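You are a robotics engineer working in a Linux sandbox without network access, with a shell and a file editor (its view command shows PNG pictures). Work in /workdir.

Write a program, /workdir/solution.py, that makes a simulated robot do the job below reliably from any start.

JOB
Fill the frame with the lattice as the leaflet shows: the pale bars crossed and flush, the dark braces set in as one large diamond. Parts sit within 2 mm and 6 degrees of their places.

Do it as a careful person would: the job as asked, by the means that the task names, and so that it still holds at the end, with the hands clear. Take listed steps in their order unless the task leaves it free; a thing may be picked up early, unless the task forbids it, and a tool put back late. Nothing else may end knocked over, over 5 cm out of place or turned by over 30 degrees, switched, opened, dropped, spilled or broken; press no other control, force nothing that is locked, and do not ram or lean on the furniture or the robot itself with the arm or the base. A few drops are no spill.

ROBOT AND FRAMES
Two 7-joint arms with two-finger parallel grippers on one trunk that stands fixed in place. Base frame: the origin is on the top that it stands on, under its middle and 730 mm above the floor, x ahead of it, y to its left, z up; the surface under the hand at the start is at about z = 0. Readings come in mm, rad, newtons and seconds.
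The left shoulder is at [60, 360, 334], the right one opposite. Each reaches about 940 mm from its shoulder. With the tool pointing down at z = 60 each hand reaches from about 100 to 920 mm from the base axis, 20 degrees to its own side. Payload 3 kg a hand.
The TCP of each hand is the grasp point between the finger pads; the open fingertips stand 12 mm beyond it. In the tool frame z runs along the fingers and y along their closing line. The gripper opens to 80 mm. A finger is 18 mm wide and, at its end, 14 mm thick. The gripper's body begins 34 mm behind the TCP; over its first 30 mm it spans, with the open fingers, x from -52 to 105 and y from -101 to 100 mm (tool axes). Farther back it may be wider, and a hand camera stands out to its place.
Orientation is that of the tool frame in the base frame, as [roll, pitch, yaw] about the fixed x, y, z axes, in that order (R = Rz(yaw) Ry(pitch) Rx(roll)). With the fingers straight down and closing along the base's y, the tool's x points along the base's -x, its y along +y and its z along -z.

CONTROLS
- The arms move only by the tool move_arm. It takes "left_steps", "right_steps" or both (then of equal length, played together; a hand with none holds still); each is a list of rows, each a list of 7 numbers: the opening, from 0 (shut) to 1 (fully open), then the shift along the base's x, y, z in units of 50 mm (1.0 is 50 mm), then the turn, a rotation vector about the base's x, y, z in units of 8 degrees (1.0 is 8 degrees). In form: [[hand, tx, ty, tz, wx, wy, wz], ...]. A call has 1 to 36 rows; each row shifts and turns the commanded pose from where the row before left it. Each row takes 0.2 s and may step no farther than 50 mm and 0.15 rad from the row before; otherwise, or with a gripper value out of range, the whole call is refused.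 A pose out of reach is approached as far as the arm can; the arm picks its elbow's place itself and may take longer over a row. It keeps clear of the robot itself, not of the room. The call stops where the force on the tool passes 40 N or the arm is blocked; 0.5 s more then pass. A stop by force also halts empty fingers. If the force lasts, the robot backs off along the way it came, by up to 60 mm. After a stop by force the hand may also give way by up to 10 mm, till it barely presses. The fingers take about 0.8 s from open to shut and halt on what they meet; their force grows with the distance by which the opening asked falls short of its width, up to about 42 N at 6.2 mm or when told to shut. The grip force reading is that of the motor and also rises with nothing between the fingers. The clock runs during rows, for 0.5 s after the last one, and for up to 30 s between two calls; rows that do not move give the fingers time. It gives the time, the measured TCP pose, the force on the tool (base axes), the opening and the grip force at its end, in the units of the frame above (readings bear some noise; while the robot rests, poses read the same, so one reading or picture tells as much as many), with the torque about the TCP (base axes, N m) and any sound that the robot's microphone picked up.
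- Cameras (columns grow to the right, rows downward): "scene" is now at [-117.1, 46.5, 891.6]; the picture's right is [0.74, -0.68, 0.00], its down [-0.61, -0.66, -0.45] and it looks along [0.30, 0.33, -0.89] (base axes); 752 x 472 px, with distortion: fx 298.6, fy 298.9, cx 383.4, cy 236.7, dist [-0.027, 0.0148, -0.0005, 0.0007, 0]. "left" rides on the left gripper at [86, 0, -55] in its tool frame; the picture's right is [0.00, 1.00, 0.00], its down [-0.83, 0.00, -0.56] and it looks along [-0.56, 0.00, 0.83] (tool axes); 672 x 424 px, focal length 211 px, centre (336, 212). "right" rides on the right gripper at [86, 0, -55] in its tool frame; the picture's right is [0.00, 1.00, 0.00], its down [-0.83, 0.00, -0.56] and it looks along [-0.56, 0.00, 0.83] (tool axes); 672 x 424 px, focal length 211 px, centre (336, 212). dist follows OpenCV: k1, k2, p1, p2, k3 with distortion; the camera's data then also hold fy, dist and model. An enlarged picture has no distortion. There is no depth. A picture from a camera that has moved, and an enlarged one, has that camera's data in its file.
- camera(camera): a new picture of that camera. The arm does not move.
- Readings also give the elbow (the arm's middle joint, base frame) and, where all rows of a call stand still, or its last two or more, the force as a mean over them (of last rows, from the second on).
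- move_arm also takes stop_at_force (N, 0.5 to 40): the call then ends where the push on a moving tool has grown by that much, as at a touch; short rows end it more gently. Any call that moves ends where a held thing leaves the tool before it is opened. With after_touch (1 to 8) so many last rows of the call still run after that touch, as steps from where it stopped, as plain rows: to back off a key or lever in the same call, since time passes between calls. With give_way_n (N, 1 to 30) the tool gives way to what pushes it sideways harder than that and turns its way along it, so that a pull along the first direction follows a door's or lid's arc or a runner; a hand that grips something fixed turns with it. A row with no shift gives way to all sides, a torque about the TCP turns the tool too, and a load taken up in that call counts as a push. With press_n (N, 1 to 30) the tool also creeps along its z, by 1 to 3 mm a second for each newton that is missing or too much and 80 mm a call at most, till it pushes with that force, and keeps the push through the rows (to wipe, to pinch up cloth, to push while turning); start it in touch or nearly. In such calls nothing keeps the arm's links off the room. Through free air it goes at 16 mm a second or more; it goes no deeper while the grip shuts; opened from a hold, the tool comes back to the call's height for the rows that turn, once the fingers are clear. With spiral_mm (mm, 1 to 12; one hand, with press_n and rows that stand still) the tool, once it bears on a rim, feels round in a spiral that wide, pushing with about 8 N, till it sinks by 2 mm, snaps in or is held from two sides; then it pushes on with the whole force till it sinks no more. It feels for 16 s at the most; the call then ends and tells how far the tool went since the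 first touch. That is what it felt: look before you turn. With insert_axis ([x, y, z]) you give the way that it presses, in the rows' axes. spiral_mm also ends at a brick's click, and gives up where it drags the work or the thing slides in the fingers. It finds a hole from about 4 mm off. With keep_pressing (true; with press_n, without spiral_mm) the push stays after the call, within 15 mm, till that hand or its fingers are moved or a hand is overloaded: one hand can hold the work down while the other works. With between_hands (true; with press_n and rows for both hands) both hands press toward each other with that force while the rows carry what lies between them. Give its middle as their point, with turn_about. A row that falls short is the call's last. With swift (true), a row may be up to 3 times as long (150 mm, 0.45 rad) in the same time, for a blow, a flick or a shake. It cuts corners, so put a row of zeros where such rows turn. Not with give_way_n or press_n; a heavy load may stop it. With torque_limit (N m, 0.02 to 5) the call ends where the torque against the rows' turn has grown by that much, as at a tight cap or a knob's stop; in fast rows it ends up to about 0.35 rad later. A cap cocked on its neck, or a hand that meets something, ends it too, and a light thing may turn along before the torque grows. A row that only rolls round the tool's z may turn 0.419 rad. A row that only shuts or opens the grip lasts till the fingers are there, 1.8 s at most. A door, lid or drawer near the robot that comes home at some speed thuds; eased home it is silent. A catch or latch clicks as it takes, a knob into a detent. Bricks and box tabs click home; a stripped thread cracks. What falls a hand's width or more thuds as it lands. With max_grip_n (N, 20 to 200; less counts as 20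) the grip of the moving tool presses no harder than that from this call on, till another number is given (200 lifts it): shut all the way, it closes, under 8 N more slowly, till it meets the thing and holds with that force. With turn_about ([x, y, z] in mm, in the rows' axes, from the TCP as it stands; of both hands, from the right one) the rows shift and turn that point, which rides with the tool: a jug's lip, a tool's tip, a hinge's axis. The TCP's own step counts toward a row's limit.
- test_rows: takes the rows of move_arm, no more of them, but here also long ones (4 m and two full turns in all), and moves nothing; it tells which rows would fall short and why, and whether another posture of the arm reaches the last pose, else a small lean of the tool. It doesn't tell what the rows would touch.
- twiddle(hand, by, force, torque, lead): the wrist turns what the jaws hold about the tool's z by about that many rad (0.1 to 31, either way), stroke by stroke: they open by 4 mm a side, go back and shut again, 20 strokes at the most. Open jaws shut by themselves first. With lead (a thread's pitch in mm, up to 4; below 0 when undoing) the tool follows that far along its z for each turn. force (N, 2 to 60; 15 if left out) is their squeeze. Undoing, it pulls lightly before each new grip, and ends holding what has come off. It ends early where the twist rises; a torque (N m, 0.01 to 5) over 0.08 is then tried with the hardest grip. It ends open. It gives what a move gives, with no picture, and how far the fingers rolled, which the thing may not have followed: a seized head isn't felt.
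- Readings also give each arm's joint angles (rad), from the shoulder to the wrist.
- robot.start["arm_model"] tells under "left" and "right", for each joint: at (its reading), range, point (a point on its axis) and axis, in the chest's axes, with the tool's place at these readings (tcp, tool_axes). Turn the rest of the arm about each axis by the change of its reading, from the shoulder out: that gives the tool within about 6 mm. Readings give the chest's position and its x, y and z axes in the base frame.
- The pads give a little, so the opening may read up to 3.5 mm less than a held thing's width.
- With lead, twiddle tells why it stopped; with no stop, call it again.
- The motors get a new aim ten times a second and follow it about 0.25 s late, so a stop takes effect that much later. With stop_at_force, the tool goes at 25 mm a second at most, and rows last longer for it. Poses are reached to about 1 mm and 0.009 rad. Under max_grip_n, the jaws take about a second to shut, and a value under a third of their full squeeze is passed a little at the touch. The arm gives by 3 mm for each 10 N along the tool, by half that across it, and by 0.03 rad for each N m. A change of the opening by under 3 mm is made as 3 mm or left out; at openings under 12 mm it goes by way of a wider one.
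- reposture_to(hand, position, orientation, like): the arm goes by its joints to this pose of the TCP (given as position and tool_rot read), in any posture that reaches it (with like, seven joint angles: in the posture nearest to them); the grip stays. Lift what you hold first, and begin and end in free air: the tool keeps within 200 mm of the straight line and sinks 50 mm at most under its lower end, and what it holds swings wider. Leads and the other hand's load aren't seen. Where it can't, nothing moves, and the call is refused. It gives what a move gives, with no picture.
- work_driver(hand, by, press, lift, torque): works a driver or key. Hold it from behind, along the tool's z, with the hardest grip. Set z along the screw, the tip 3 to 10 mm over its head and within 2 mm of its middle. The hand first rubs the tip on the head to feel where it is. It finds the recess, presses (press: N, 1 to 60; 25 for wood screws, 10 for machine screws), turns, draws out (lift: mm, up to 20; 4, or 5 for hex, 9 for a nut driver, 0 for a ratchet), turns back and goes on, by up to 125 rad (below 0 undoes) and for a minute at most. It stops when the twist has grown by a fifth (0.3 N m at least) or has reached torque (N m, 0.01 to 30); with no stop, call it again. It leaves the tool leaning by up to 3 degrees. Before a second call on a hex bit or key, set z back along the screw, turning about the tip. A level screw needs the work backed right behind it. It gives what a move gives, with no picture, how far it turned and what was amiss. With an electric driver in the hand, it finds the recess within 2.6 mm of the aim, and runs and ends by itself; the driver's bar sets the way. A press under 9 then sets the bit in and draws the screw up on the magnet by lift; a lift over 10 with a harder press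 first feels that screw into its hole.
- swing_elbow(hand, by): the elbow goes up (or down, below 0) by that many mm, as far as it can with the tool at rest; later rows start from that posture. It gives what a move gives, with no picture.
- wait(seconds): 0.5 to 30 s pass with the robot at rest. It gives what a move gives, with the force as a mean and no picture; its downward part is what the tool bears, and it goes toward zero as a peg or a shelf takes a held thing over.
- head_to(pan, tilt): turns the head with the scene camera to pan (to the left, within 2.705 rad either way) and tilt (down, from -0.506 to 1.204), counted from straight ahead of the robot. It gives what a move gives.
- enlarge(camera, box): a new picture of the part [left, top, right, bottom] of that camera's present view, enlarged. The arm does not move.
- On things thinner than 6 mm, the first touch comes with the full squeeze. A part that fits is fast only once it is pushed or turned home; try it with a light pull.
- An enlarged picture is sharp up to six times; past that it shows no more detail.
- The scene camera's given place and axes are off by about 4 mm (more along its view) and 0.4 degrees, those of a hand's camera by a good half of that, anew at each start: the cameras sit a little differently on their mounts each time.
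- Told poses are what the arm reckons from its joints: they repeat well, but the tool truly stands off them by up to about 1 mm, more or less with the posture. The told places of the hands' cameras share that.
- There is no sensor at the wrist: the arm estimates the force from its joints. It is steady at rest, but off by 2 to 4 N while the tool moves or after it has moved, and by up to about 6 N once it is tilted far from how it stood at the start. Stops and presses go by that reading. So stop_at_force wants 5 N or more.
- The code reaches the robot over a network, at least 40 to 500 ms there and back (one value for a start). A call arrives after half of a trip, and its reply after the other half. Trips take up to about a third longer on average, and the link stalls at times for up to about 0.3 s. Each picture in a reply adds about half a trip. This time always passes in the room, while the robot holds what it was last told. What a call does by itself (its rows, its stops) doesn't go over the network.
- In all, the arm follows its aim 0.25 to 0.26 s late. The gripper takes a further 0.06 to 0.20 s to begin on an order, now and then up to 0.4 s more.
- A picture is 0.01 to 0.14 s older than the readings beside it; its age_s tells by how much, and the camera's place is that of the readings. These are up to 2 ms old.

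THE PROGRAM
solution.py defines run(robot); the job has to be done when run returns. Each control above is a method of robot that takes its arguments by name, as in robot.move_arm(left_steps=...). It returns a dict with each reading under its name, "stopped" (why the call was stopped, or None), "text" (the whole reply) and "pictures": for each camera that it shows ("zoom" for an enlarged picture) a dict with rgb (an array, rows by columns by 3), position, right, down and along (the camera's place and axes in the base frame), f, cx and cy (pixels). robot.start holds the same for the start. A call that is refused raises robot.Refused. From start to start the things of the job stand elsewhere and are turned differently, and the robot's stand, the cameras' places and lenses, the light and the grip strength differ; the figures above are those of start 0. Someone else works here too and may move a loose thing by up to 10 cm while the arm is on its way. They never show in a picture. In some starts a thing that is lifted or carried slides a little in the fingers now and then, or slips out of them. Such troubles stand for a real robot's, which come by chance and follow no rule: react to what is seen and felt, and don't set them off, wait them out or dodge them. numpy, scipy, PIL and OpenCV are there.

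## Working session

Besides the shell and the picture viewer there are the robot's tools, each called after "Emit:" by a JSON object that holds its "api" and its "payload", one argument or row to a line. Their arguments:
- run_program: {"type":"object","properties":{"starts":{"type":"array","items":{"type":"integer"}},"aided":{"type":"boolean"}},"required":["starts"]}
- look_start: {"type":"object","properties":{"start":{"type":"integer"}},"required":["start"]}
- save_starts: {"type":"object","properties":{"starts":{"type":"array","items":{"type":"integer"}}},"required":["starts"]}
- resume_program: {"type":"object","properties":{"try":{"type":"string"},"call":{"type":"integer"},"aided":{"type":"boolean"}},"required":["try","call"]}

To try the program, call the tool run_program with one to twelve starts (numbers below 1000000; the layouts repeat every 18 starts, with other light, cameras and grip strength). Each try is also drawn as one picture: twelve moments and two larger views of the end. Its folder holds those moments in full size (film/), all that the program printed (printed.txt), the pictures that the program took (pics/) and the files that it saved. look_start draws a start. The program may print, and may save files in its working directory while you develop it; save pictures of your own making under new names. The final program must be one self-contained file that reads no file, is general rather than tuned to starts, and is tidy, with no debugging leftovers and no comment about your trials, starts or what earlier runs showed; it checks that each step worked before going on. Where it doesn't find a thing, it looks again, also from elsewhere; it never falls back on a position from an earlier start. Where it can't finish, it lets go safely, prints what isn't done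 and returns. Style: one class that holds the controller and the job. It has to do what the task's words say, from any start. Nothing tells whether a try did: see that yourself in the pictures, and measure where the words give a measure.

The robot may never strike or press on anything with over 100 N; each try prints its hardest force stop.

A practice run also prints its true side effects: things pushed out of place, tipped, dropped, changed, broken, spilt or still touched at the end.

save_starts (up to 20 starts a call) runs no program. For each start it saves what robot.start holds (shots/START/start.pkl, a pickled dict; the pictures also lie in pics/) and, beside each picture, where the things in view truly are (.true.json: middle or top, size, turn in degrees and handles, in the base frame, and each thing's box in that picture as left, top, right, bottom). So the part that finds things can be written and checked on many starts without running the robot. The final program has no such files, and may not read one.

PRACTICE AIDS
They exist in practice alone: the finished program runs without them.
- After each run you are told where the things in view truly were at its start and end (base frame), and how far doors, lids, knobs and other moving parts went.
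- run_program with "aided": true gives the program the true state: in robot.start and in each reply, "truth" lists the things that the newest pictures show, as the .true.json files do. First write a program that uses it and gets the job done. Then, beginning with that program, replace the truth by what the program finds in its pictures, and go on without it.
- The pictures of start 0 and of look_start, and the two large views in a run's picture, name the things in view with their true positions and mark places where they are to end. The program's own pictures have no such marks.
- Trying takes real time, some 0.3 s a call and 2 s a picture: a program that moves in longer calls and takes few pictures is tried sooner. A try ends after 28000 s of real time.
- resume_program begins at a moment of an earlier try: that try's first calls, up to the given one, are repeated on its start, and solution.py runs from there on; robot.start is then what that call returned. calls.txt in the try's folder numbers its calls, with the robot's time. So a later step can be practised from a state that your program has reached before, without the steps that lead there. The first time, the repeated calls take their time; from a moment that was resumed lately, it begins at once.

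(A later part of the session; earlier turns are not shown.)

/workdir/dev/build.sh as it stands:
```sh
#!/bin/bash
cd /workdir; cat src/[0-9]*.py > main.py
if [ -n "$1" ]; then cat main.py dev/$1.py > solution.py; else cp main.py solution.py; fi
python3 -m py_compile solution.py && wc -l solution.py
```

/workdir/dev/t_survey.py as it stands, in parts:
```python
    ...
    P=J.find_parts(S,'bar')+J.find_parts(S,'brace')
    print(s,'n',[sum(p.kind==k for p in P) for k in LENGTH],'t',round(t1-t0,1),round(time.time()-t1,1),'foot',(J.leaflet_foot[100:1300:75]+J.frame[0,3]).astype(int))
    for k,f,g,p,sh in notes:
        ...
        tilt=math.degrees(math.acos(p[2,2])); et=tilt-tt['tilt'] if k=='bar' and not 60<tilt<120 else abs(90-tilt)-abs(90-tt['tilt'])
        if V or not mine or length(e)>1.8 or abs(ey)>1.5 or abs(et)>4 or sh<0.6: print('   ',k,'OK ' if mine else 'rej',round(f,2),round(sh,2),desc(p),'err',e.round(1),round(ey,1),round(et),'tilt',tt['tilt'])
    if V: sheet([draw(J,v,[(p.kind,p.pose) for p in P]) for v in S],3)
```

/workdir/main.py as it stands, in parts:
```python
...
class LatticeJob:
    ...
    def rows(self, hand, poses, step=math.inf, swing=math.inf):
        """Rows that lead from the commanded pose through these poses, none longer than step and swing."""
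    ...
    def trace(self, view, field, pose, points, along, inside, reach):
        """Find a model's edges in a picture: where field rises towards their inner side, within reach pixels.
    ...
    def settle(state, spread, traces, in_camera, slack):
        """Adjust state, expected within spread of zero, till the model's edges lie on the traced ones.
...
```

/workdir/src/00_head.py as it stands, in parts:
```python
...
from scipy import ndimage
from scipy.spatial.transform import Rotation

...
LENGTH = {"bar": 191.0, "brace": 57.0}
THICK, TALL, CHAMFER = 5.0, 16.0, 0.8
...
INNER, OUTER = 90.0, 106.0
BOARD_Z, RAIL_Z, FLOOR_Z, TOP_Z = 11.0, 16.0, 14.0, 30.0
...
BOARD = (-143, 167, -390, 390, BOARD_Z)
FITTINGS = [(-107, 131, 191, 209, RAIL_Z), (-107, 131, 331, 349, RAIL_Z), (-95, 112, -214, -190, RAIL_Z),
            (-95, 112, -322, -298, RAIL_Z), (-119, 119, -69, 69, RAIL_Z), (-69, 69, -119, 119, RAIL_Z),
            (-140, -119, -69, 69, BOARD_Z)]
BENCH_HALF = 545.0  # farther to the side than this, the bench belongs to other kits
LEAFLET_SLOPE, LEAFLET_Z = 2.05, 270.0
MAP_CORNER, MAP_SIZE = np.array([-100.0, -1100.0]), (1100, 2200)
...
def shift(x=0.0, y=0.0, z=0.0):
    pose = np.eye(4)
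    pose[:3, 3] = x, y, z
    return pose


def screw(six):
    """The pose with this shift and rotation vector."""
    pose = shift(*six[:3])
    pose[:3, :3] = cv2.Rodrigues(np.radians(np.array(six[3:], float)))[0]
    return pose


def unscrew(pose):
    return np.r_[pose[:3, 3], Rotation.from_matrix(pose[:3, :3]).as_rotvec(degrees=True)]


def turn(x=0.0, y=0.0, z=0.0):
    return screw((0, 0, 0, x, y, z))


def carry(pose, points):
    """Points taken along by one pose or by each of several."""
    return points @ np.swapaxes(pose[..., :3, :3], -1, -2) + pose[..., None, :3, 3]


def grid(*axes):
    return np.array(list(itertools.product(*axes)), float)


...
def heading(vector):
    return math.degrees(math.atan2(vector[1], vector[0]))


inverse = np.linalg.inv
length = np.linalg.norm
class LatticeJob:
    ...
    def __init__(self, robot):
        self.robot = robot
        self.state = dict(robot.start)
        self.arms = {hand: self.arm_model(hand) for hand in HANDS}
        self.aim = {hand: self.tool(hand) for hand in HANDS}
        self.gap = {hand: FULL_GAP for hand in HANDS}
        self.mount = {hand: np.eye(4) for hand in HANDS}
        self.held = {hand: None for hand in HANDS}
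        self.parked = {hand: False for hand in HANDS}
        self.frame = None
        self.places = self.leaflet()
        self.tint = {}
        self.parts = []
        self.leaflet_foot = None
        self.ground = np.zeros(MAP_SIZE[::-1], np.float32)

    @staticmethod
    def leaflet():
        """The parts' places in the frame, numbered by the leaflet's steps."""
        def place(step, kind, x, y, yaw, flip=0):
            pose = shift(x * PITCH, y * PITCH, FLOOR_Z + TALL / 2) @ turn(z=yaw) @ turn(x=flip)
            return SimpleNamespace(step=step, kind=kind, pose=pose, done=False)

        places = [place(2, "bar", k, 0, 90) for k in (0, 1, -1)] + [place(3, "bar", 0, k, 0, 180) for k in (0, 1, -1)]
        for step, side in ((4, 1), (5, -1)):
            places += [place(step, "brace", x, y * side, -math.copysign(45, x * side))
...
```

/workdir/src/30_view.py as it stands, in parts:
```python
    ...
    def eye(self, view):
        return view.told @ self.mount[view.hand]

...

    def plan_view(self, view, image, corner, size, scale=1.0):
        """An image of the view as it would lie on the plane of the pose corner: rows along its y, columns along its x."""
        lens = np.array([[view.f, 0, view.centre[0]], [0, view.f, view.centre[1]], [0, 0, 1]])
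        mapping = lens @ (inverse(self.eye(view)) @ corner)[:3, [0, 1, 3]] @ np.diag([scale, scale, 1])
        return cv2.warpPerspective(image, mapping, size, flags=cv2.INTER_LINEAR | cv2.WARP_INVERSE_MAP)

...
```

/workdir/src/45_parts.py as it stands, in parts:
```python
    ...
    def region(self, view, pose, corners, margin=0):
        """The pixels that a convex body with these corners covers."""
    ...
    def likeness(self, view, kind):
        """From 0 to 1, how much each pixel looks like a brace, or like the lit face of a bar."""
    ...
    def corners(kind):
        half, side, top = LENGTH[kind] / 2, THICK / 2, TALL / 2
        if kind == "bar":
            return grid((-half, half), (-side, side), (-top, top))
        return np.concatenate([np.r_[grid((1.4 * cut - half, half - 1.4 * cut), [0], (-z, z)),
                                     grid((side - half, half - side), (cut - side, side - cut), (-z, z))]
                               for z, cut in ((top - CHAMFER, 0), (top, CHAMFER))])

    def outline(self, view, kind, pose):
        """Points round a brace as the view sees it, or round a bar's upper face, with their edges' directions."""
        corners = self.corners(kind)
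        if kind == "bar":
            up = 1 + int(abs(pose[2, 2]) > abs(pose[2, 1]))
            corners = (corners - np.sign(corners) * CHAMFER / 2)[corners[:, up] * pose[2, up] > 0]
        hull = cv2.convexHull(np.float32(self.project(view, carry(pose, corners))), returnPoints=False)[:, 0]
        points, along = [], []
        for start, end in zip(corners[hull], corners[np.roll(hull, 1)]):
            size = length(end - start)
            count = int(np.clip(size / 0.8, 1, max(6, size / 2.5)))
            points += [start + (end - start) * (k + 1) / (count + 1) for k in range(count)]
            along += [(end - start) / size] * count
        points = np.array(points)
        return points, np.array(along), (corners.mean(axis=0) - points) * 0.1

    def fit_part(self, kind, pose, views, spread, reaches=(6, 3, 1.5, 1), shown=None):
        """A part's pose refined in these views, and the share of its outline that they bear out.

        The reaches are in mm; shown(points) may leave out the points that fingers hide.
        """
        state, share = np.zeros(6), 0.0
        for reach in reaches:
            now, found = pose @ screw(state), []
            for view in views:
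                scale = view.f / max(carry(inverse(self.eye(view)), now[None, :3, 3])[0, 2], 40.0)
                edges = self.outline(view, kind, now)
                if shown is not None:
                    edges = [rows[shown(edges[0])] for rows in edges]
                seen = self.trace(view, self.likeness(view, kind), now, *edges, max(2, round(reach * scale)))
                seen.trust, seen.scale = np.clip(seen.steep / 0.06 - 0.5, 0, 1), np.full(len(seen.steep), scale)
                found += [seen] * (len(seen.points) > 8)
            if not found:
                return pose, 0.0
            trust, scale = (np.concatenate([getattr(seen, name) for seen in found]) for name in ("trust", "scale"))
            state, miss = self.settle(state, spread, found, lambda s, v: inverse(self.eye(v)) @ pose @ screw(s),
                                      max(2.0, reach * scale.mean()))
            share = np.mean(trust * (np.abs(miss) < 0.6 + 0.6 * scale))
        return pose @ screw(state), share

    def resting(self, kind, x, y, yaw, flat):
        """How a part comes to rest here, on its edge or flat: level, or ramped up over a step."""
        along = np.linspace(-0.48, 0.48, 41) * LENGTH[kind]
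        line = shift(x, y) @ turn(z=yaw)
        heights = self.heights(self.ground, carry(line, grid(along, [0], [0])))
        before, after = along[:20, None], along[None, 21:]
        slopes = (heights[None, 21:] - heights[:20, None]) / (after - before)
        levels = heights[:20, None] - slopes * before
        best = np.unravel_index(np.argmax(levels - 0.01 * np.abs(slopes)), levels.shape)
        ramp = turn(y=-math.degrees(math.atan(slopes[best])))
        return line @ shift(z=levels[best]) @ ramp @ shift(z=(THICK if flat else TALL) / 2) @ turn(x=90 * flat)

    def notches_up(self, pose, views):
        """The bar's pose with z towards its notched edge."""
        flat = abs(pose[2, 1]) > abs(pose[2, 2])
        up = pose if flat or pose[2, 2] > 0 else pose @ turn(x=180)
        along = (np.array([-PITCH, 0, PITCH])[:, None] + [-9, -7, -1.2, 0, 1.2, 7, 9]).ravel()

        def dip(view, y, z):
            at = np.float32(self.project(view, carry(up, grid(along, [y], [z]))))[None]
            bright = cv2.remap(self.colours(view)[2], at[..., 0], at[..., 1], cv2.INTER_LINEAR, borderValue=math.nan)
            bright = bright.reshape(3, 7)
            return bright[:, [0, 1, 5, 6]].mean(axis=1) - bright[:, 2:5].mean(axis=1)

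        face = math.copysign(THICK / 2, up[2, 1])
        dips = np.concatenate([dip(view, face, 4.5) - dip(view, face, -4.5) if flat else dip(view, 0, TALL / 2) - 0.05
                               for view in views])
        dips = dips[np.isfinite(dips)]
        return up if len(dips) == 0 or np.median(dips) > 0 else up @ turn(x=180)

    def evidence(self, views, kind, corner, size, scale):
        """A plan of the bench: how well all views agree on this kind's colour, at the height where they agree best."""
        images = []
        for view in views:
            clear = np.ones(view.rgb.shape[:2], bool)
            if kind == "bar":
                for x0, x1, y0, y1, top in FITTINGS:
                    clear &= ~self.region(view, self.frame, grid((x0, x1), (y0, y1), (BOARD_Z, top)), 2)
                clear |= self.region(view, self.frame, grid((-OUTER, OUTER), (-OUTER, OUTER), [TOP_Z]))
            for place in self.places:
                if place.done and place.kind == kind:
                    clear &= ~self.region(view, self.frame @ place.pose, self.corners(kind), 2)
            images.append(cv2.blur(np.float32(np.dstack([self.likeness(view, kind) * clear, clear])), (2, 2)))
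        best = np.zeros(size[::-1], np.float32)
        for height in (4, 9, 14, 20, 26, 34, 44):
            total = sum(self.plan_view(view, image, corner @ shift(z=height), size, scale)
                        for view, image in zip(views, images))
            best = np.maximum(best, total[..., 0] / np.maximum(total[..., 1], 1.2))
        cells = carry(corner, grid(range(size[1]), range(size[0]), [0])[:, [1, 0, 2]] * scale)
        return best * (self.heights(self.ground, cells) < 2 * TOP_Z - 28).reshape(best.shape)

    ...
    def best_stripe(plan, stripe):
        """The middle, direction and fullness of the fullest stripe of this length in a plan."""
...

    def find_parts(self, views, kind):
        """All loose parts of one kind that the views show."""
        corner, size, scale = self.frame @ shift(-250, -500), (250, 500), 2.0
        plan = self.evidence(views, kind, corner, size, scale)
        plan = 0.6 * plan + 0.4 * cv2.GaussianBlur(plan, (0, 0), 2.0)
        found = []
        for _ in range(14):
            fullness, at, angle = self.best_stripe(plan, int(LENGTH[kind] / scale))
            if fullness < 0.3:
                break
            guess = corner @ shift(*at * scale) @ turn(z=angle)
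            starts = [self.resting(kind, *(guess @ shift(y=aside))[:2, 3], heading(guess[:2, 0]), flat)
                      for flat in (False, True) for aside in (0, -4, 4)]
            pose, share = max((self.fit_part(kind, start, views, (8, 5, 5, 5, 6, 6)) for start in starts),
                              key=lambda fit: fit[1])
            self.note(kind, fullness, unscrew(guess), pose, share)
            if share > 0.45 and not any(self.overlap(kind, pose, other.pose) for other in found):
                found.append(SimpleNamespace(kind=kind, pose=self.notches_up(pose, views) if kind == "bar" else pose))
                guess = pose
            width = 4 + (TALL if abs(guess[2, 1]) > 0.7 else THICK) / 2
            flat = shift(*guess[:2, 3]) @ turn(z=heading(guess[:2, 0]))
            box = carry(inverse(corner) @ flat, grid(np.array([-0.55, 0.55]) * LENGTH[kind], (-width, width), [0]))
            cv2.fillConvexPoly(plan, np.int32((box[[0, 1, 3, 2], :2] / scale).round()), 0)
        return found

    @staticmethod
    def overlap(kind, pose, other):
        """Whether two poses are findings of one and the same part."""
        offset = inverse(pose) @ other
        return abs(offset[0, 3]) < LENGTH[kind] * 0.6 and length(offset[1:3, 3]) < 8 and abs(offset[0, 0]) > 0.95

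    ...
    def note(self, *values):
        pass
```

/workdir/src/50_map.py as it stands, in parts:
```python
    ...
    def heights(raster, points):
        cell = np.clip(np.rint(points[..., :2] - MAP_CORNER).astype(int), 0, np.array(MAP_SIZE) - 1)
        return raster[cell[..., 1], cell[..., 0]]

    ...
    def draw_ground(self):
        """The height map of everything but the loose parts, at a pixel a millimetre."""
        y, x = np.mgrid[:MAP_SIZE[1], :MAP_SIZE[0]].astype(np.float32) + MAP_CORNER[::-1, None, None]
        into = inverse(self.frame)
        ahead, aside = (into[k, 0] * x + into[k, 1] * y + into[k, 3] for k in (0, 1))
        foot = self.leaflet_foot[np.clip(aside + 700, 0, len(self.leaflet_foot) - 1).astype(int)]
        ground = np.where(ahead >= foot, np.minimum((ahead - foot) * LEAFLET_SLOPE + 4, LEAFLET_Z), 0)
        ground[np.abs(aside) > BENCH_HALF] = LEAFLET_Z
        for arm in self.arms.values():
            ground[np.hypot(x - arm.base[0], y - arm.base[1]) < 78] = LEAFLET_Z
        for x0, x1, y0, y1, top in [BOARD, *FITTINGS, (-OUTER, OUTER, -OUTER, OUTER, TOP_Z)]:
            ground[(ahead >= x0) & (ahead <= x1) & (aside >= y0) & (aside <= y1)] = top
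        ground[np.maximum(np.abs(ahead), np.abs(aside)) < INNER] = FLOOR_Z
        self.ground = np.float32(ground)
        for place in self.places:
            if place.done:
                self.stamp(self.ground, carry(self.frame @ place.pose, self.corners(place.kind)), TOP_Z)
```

```bash
cd /workdir; python3 - <<'E'
import re
def sub(path,a,b):
    s=open(path).read(); assert a in s,(path,a[:50]); open(path,'w').write(s.replace(a,b))
def cut(path,start,end,new):
    s=open(path).read(); i=s.index(start); j=s.index(end,i); open(path,'w').write(s[:i]+new+s[j:])
cut('src/30_view.py','    def plan_view','    @staticmethod\n    def greenness','''    def homography(self, view, corner, scale=1.0):
        """The mapping into the view from a plan on the plane of the pose corner: columns along its x, rows along its y."""
        lens = np.array([[view.f, 0, view.centre[0]], [0, view.f, view.centre[1]], [0, 0, 1]])
        return lens @ (inverse(self.eye(view)) @ corner)[:3, [0, 1, 3]] @ np.diag([scale, scale, 1])

    def plan_view(self, view, image, corner, size, scale=1.0):
        mapping = self.homography(view, corner, scale)
        return cv2.warpPerspective(image, mapping, size, flags=cv2.INTER_LINEAR | cv2.WARP_INVERSE_MAP)

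''')
p='src/45_parts.py'
cut(p,'    def fit_part','    def notches_up','''    def fit_part(self, kind, pose, views, spread, reaches=(6, 3, 1.5, 1), shown=None):
        """A part's pose refined in these views, and the share of its outline that they bear out.

        The reaches are in mm; shown(points) may leave out the points that fingers hide.
        """
        state, share = np.zeros(6), 0.0
        for reach in reaches:
            now, found = pose @ screw(state), []
            for view in views:
                scale = view.f / max(carry(inverse(self.eye(view)), now[None, :3, 3])[0, 2], 40.0)
                edges = self.outline(view, kind, now)
                if shown is not None:
                    edges = [rows[shown(edges[0])] for rows in edges]
                seen = self.trace(view, self.likeness(view, kind), now, *edges, max(2, round(reach * scale)))
                seen.clear = np.clip(seen.steep / 0.06 - 0.5, 0, 1)
                seen.trust, seen.scale = seen.clear * 25 / len(edges[0]), np.full(len(seen.steep), scale)
                seen.trust[np.abs(seen.points[:, 0]) > LENGTH[kind] / 2 - 2] *= 3
                found += [seen] * (len(seen.points) > 8)
            if not found:
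                return pose, 0.0
            clear, scale = (np.concatenate([getattr(seen, name) for seen in found]) for name in ("clear", "scale"))
            state, miss = self.settle(state, spread, found, lambda s, v: inverse(self.eye(v)) @ pose @ screw(s),
                                      max(3.0, reach * scale.mean()))
            share = np.mean(clear * np.exp(-(miss / (0.8 + 0.8 * scale)) ** 2))
        return pose @ screw(state), share

    @staticmethod
    def lies_flat(pose):
        return abs(pose[2, 1]) > abs(pose[2, 2])

    def resting(self, kind, line, flat):
        """How a part comes to rest along the pose line, on its edge or flat: level, or leaning on a step."""
        foot = grid(np.linspace(-0.48, 0.48, 49) * LENGTH[kind], np.linspace(-7, 7, 7) if flat else (-0.1, 0.1), [0])
        line = shift(*line[:2, 3]) @ turn(z=heading(line[:2, 0]))
        foot[:, 2] = self.heights(self.ground, carry(line, foot if flat else foot * [1, 0, 0]))
        faces = ConvexHull(np.r_[foot, [[0, 0, -10]]]).equations
        faces = faces[faces[:, 2] > 0.1]
        *normal, offset = faces[np.argmin(-faces[:, 3] / faces[:, 2] - 0.01 * faces[:, 2])]
        lean = turn(y=heading([normal[2], normal[0]])) @ turn(x=-math.degrees(math.asin(normal[1])))
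        return line @ shift(z=-offset / normal[2]) @ lean @ shift(z=(THICK if flat else TALL) / 2) @ turn(x=90 * flat)

    def fit_resting(self, kind, guess, views, asides, attitudes=(False, True)):
        """The resting pose near a guess that fits the views best, and its share."""
        views = [view for view in views if self.region(view, guess, self.corners(kind)).any()]
        line = shift(*guess[:2, 3]) @ turn(z=heading(guess[:2, 0]))
        fits = []
        for flat, aside in itertools.product(attitudes, asides):
            start = self.resting(kind, line @ shift(y=aside), flat)
            pitch = 60 / LENGTH[kind] * (1 if abs(start[2, 0]) < 0.01 else 2)
            spread = (10, 0.7, 6, 3, 8, pitch) if flat else (10, 6, 0.7, 0.5, pitch, 8)
            fits.append(self.fit_part(kind, start, views, spread))
        return max(fits, key=lambda fit: fit[1])

''')
sub(p,"flat = abs(pose[2, 1]) > abs(pose[2, 2])\n        up =","flat = self.lies_flat(pose)\n        up =")
sub(p,"up = 1 + int(abs(pose[2, 2]) > abs(pose[2, 1]))","up = 1 if self.lies_flat(pose) else 2")
cut(p,'    def evidence','    @staticmethod\n    def best_stripe','''    def telling(self, view, kind):
        """The pixels of a view that can tell of a loose part: not the leaflets, nor fittings or seated parts like it."""
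        tall = np.uint8((self.ground > TOP_Z) | (self.ground == LEAFLET_FOOT_Z))
        tall = cv2.warpPerspective(tall, self.homography(view, shift(*MAP_CORNER)), view.rgb.shape[1::-1])
        clear = cv2.dilate(tall, np.ones((7, 7), np.uint8)) == 0
        if kind == "bar":
            rim = self.region(view, self.frame, grid((-OUTER, OUTER), (-OUTER, OUTER), [TOP_Z]))
            for x0, x1, y0, y1, top in FITTINGS:
                clear &= rim | ~self.region(view, self.frame, grid((x0, x1), (y0, y1), (BOARD_Z, top)), 2)
        for place in self.places:
            if place.done and place.kind == kind:
                clear &= ~self.region(view, self.frame @ place.pose, self.corners(kind), 2)
        return clear

    def evidence(self, views, masks, kind, corner, size, scale):
        """A plan of the bench: how well all views agree on this kind's colour, at the height where they agree best."""
        images = [cv2.blur(np.float32(np.dstack([self.likeness(view, kind) * mask, mask])), (2, 2))
                  for view, mask in zip(views, masks)]
        best = np.zeros(size[::-1], np.float32)
        for height in (4, 9, 14, 20, 26, 34, 44):
            total = sum(self.plan_view(view, image, corner @ shift(z=height), size, scale)
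                        for view, image in zip(views, images))
            best = np.maximum(best, total[..., 0] / np.maximum(total[..., 1], 1.5))
        return 0.6 * best + 0.4 * cv2.GaussianBlur(best, (0, 0), 2.0)

''')
cut(p,'    def find_parts','    @staticmethod\n    def overlap','''    def find_parts(self, views, kind):
        """All loose parts of one kind that the views show."""
        corner, size, scale = self.frame @ shift(-250, -500), (250, 500), 2.0
        masks = [self.telling(view, kind) for view in views]
        untried, found = np.ones(size[::-1], np.float32), []
        for _ in range(16):
            plan = self.evidence(views, masks, kind, corner, size, scale) * untried
            fullness, at, angle = self.best_stripe(plan, int(LENGTH[kind] / scale))
            if fullness < 0.3:
                break
            guess = corner @ shift(*at * scale, 15) @ turn(z=angle)
            pose, share = self.fit_resting(kind, guess, views, (0, -4, 4, -9, 9))
            pose, share = max((pose, share), self.fit_resting(kind, pose, views, (0, -1.5, 1.5), [self.lies_flat(pose)]),
                              key=lambda fit: fit[1])
            self.note(kind, fullness, unscrew(guess), pose, share)
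            if share > 0.45 and not any(self.overlap(kind, pose, other.pose) for other in found):
                found.append(SimpleNamespace(kind=kind, share=share,
                                             pose=self.notches_up(pose, views) if kind == "bar" else pose))
                for view, mask in zip(views, masks):
                    mask &= ~self.region(view, pose, self.corners(kind), 2)
            else:
                ends = carry(inverse(corner) @ guess, grid((-LENGTH[kind] / 2, LENGTH[kind] / 2), [0], [0]))[:, :2]
                cv2.line(untried, *np.int32(np.rint(ends / scale)).tolist(), 0, 4)
        wanted = sum(place.kind == kind and not place.done for place in self.places)
        return sorted(found, key=lambda part: -part.share)[:wanted]

''')
sub('src/00_head.py','from scipy.spatial.transform','from scipy.spatial import ConvexHull\nfrom scipy.spatial.transform')
sub('src/00_head.py','LEAFLET_SLOPE, LEAFLET_Z = 2.05, 270.0','LEAFLET_SLOPE, LEAFLET_FOOT_Z, LEAFLET_Z = 2.05, 31.0, 270.0')
sub('src/00_head.py','LEAFLET_SLOPE, LEAFLET_FOOT_Z, LEAFLET_Z = 2.05, 31.0, 270.0','LEAFLET_SLOPE, LEAFLET_Z = 2.05, 270.0')
sub(p,"        tall = np.uint8((self.ground > TOP_Z) | (self.ground == LEAFLET_FOOT_Z))\n        tall = cv2.warpPerspective(tall,","        tall = cv2.warpPerspective(self.foreign,")
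sub('src/50_map.py',"        for x0, x1, y0, y1, top in [BOARD","        self.foreign = np.uint8(ground > 0)\n        for x0, x1, y0, y1, top in [BOARD")
sub('src/00_head.py',"        self.ground = np.zeros(MAP_SIZE[::-1], np.float32)\n","        self.ground = self.foreign = None\n")
s=open('dev/t_survey.py').read()
s=s.replace("or not mine or length(e)>1.8 or abs(ey)>1.5 or abs(et)>4 or sh<0.6","or (not mine and sh>0.4 and length(e)>12) or (mine and (length(e)>2 or abs(ey)>2 or abs(et)>4 or sh<0.6))").replace(",'foot',(J.leaflet_foot[100:1300:75]+J.frame[0,3]).astype(int)",",len(notes)")
open('dev/t_survey.py','w').write(s)
E
dev/build.sh; python3 dev/t_survey.py
```

```text
683 solution.py
0 n [6, 8] t 0.4 6.0 16
    bar OK  0.68 0.87 [ 416.4  670.3   22.5   90.2    0.  -180. ] err [-1.6  0.3  3.5] 0.2 0 tilt 180
    bar OK  0.65 0.84 [ 375.1  670.1   22.5   90.2   -0.  -180. ] err [-0.9  0.1  3.5] 0.2 0 tilt 180
    bar OK  0.65 0.84 [458.  670.1  22.6  90.1  -0.1 180. ] err [-2.   0.1  3.6] 0.1 0 tilt 180
    bar OK  0.63 0.72 [292.4 670.7  22.8  90.1   0.   -0. ] err [0.4 0.7 3.8] 0.1 0 tilt 0
    bar OK  0.62 0.76 [333.8 670.6  22.7  90.1   0.   -0. ] err [-0.2  0.6  3.7] 0.1 0 tilt 0
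    brace rej 0.34 0.41 [314.9   9.2  18.9  -1.4  -0.2  -0.1] err [-21.1 -13.8  -0.1] 7.6 0 tilt 0
1 n [6, 8] t 0.4 9.7 24
    bar OK  0.79 0.59 [204.7 586.6  22.1  87.1  -1.7   0.1] err [2.7 0.6 3.1] 1.1 2 tilt 0
    bar OK  0.72 0.69 [367.7 620.5  22.9  90.1   0.1 180. ] err [-0.3  0.5  3.9] 0.1 0 tilt 180
    bar OK  0.72 0.69 [409.1 620.7  22.8  90.2   0.1 180. ] err [-0.9  0.7  3.8] 0.2 0 tilt 180
    bar OK  0.71 0.56 [244.  620.3  23.2  90.1   0.1   0. ] err [2.  0.3 4.2] 0.1 0 tilt 0
    bar OK  0.69 0.63 [326.4 620.2  22.8  90.1   0.1 180. ] err [0.4 0.2 3.8] 0.1 0 tilt 180
    bar OK  0.66 0.63 [284.9 620.2  22.7  90.1   0.1  -0. ] err [0.9 0.2 3.7] 0.1 0 tilt 0
    bar rej 0.51 0.41 [322.  465.1  19.5  -0.1   0.5  42.4] err [  -4.  -154.9    0.5] 89.9 -138 tilt 180
    bar rej 0.37 0.44 [406.  353.5  20.8  90.4   0.4 124.4] err [  -4.  -266.5    1.8] 0.4 -56 tilt 180
    brace OK  0.92 0.64 [472.9 254.1   8.3 103.2   0.2  -0.1] err [-0.1  1.1  0.3] 2.2 0 tilt 0
    brace OK  0.87 0.6 [473.9 366.1   1.9  94.7  -0.8  92.2] err [ 1.9  0.1 -1.1] -1.3 2 tilt 90
2 n [6, 8] t 0.3 5.1 14
    bar OK  0.72 0.89 [417.2 269.1  22.7  90.2  -0.1 180. ] err [-0.8 -0.9  3.7] 0.2 0 tilt 180
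    bar OK  0.69 0.9 [458.6 269.1  22.6  90.1  -0.1 180. ] err [-1.4 -0.9  3.6] 0.1 0 tilt 180
    bar OK  0.66 0.86 [375.8 269.   22.6  90.2  -0.1 180. ] err [-0.2 -1.   3.6] 0.2 0 tilt 180
5 n [6, 8] t 0.3 5.5 15
    bar OK  0.73 0.82 [417.3 168.2  22.8  89.8  -0.1 180. ] err [-0.7 -1.8  3.8] -0.2 0 tilt 180
    bar OK  0.71 0.83 [458.8 168.3  22.5  89.8  -0.1 180. ] err [-1.2 -1.7  3.5] -0.2 0 tilt 180
    bar OK  0.68 0.75 [293.6 168.6  22.8  89.9  -0.1  -0. ] err [ 1.6 -1.4  3.8] -0.1 0 tilt 0
    bar OK  0.67 0.82 [376.2 168.3  22.6  89.8  -0.1 180. ] err [ 0.2 -1.7  3.6] -0.2 0 tilt 180
    bar OK  0.63 0.77 [334.8 168.6  22.6  89.9  -0.1  -0. ] err [ 0.8 -1.4  3.6] -0.1 0 tilt 0
    brace OK  0.95 0.97 [ 529.2 -475.1    2.3   68.4    0.2   94.6] err [-0.8  0.9 -0.7] -0.6 5 tilt 90
7 n [6, 8] t 0.3 5.3 15
    bar OK  0.74 0.83 [458.4 471.5  22.9  90.1  -0.  180. ] err [-1.6  1.5  3.9] 0.1 0 tilt 180
    bar OK  0.73 0.85 [417.1 471.4  23.   90.2   0.  180. ] err [-0.9  1.4  4. ] 0.2 0 tilt 180
    bar OK  0.7 0.71 [293.7 471.8  23.3  90.2   0.    0. ] err [1.7 1.8 4.3] 0.2 0 tilt 0
    bar OK  0.68 0.72 [252.6 471.7  23.3  90.2   0.1   0. ] err [2.6 1.7 4.3] 0.2 0 tilt 0
    bar OK  0.67 0.79 [ 375.9  471.6   23.1   90.2   -0.  -180. ] err [-0.1  1.6  4.1] 0.2 0 tilt 180
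    brace OK  0.96 0.76 [196.3 -10.9  10.6  80.4  10.7  48.9] err [-0.7  0.1  2.6] -10.6 -50 tilt 0
11 n [6, 8] t 0.2 6.9 20
    bar OK  0.71 0.88 [417.  269.8  22.6  90.   -0.  180. ] err [-1.  -0.2  3.6] 0.0 0 tilt 180
    bar OK  0.71 0.87 [ 458.5  270.    22.6   90.     0.  -180. ] err [-1.5 -0.   3.6] 0.0 0 tilt 180
    bar OK  0.65 0.78 [293.  270.   22.7  90.    0.    0. ] err [ 1.  -0.   3.7] 0.0 0 tilt 0
    bar OK  0.65 0.85 [375.7 269.7  22.6  90.1   0.  180. ] err [-0.3 -0.3  3.6] 0.1 0 tilt 180
    bar OK  0.62 0.8 [334.2 271.1  22.8  90.    0.1   0. ] err [0.2 1.1 3.8] -0.0 0 tilt 0
    brace rej 0.43 0.56 [ 287.1 -391.5   19.   178.8   -0.1   -0. ] err [-35.9  11.5   4. ] 83.8 16 tilt 16
    brace rej 0.37 0.53 [ 359.1 -391.7   19.   178.7    0.2   -0. ] err [36.1 11.3  4. ] 83.7 16 tilt 16
    brace rej 0.33 0.44 [ 234.9 -391.1   18.7 -178.1    0.2   -0.1] err [-12.1  -3.1  -0.3] -39.1 0 tilt 0
14 n [6, 8] t 0.3 6.0 16
    bar OK  0.88 0.71 [201.5 277.   19.4  91.3   0.1   0.1] err [ 0.5 -2.   0.4] -0.7 0 tilt 0
    bar OK  0.73 0.76 [458.4 267.9  24.   90.    0.  180. ] err [-1.6 -2.1  5. ] -0.0 0 tilt 180
    bar OK  0.73 0.77 [417.2 267.7  23.8  89.9   0.  180. ] err [-0.8 -2.3  4.8] -0.1 0 tilt 180
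    bar OK  0.7 0.76 [376.1 267.6  23.6  89.9  -0.  180. ] err [ 0.1 -2.4  4.6] -0.1 0 tilt 180
    bar OK  0.7 0.72 [293.7 267.3  23.6  89.8  -0.    0. ] err [ 1.7 -2.7  4.6] -0.2 0 tilt 0
    bar OK  0.69 0.75 [334.9 267.5  23.6  89.9  -0.    0. ] err [ 0.9 -2.5  4.6] -0.1 0 tilt 0
    brace OK  0.95 0.88 [ 188.5 -145.1   10.6   41.    13.5   77. ] err [ 0.5 -1.1  1.6] -1.0 2 tilt 101
    brace OK  0.86 0.91 [ 327.  -337.6   21.2   28.9    4.3    0.3] err [-0.   0.4  2.2] 0.9 -4 tilt 0
    brace rej 0.38 0.51 [ 260.9 -391.7   18.7   -0.4   -0.2    0.1] err [11.9 -6.7 -0.3] 40.6 0 tilt 0
    brace rej 0.32 0.55 [ 318.7 -391.6   18.9    0.    -0.1    0. ] err [ -8.3 -53.6  -0.1] -28.0 0 tilt 0
15 n [6, 8] t 0.3 5.4 15
    bar OK  0.7 0.89 [416.9 369.1  22.3  90.   -0.1 180. ] err [-1.1 -0.9  3.3] -0.0 0 tilt 180
    bar OK  0.7 0.88 [458.3 369.4  22.3  89.9  -0.1 180. ] err [-1.7 -0.6  3.3] -0.1 0 tilt 180
    bar OK  0.67 0.88 [375.4 369.   22.3  90.   -0.1 180. ] err [-0.6 -1.   3.3] -0.0 0 tilt 180
    bar OK  0.62 0.8 [333.9 369.3  22.5  89.9  -0.1  -0. ] err [-0.1 -0.7  3.5] -0.1 0 tilt 0
    bar OK  0.62 0.78 [251.5 369.   22.8  90.1  -0.    0. ] err [ 1.5 -1.   3.8] 0.1 0 tilt 0
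    brace OK  0.95 0.72 [ 531.2 -173.     7.3   49.1   -6.3   98.1] err [-2.8  1.   4.3] -2.9 8 tilt 90
    brace rej 0.31 0.43 [ 317.4 -291.2   18.8  178.2    0.1   -0.1] err [  7.4 -29.2  -0.2] -64.8 0 tilt 0
16 n [6, 8] t 0.3 5.2 14
    bar OK  0.92 0.92 [177.5 470.7   9.4  68.8   3.4 -93.6] err [0.5 0.7 0.4] -0.2 -5 tilt 99
    bar OK  0.74 0.81 [458.5 471.4  22.9  90.2  -0.  180. ] err [-1.5  1.4  3.9] 0.2 0 tilt 180
    bar OK  0.73 0.81 [417.2 471.5  23.   90.3  -0.  180. ] err [-0.8  1.5  4. ] 0.3 0 tilt 180
    bar OK  0.7 0.63 [253.1 471.5  23.5  90.2   0.    0. ] err [3.1 1.5 4.5] 0.2 0 tilt 0
    bar OK  0.67 0.75 [334.8 471.2  23.   90.4  -0.   -0. ] err [0.8 1.2 4. ] 0.4 0 tilt 0
    bar OK  0.67 0.78 [376.1 471.5  23.   90.3  -0.  180. ] err [0.1 1.5 4. ] 0.3 0 tilt 180
    brace OK  0.92 0.62 [191.  175.2   7.5  98.5  -4.5  64.9] err [2.  1.2 4.5] 2.5 25 tilt 90
```

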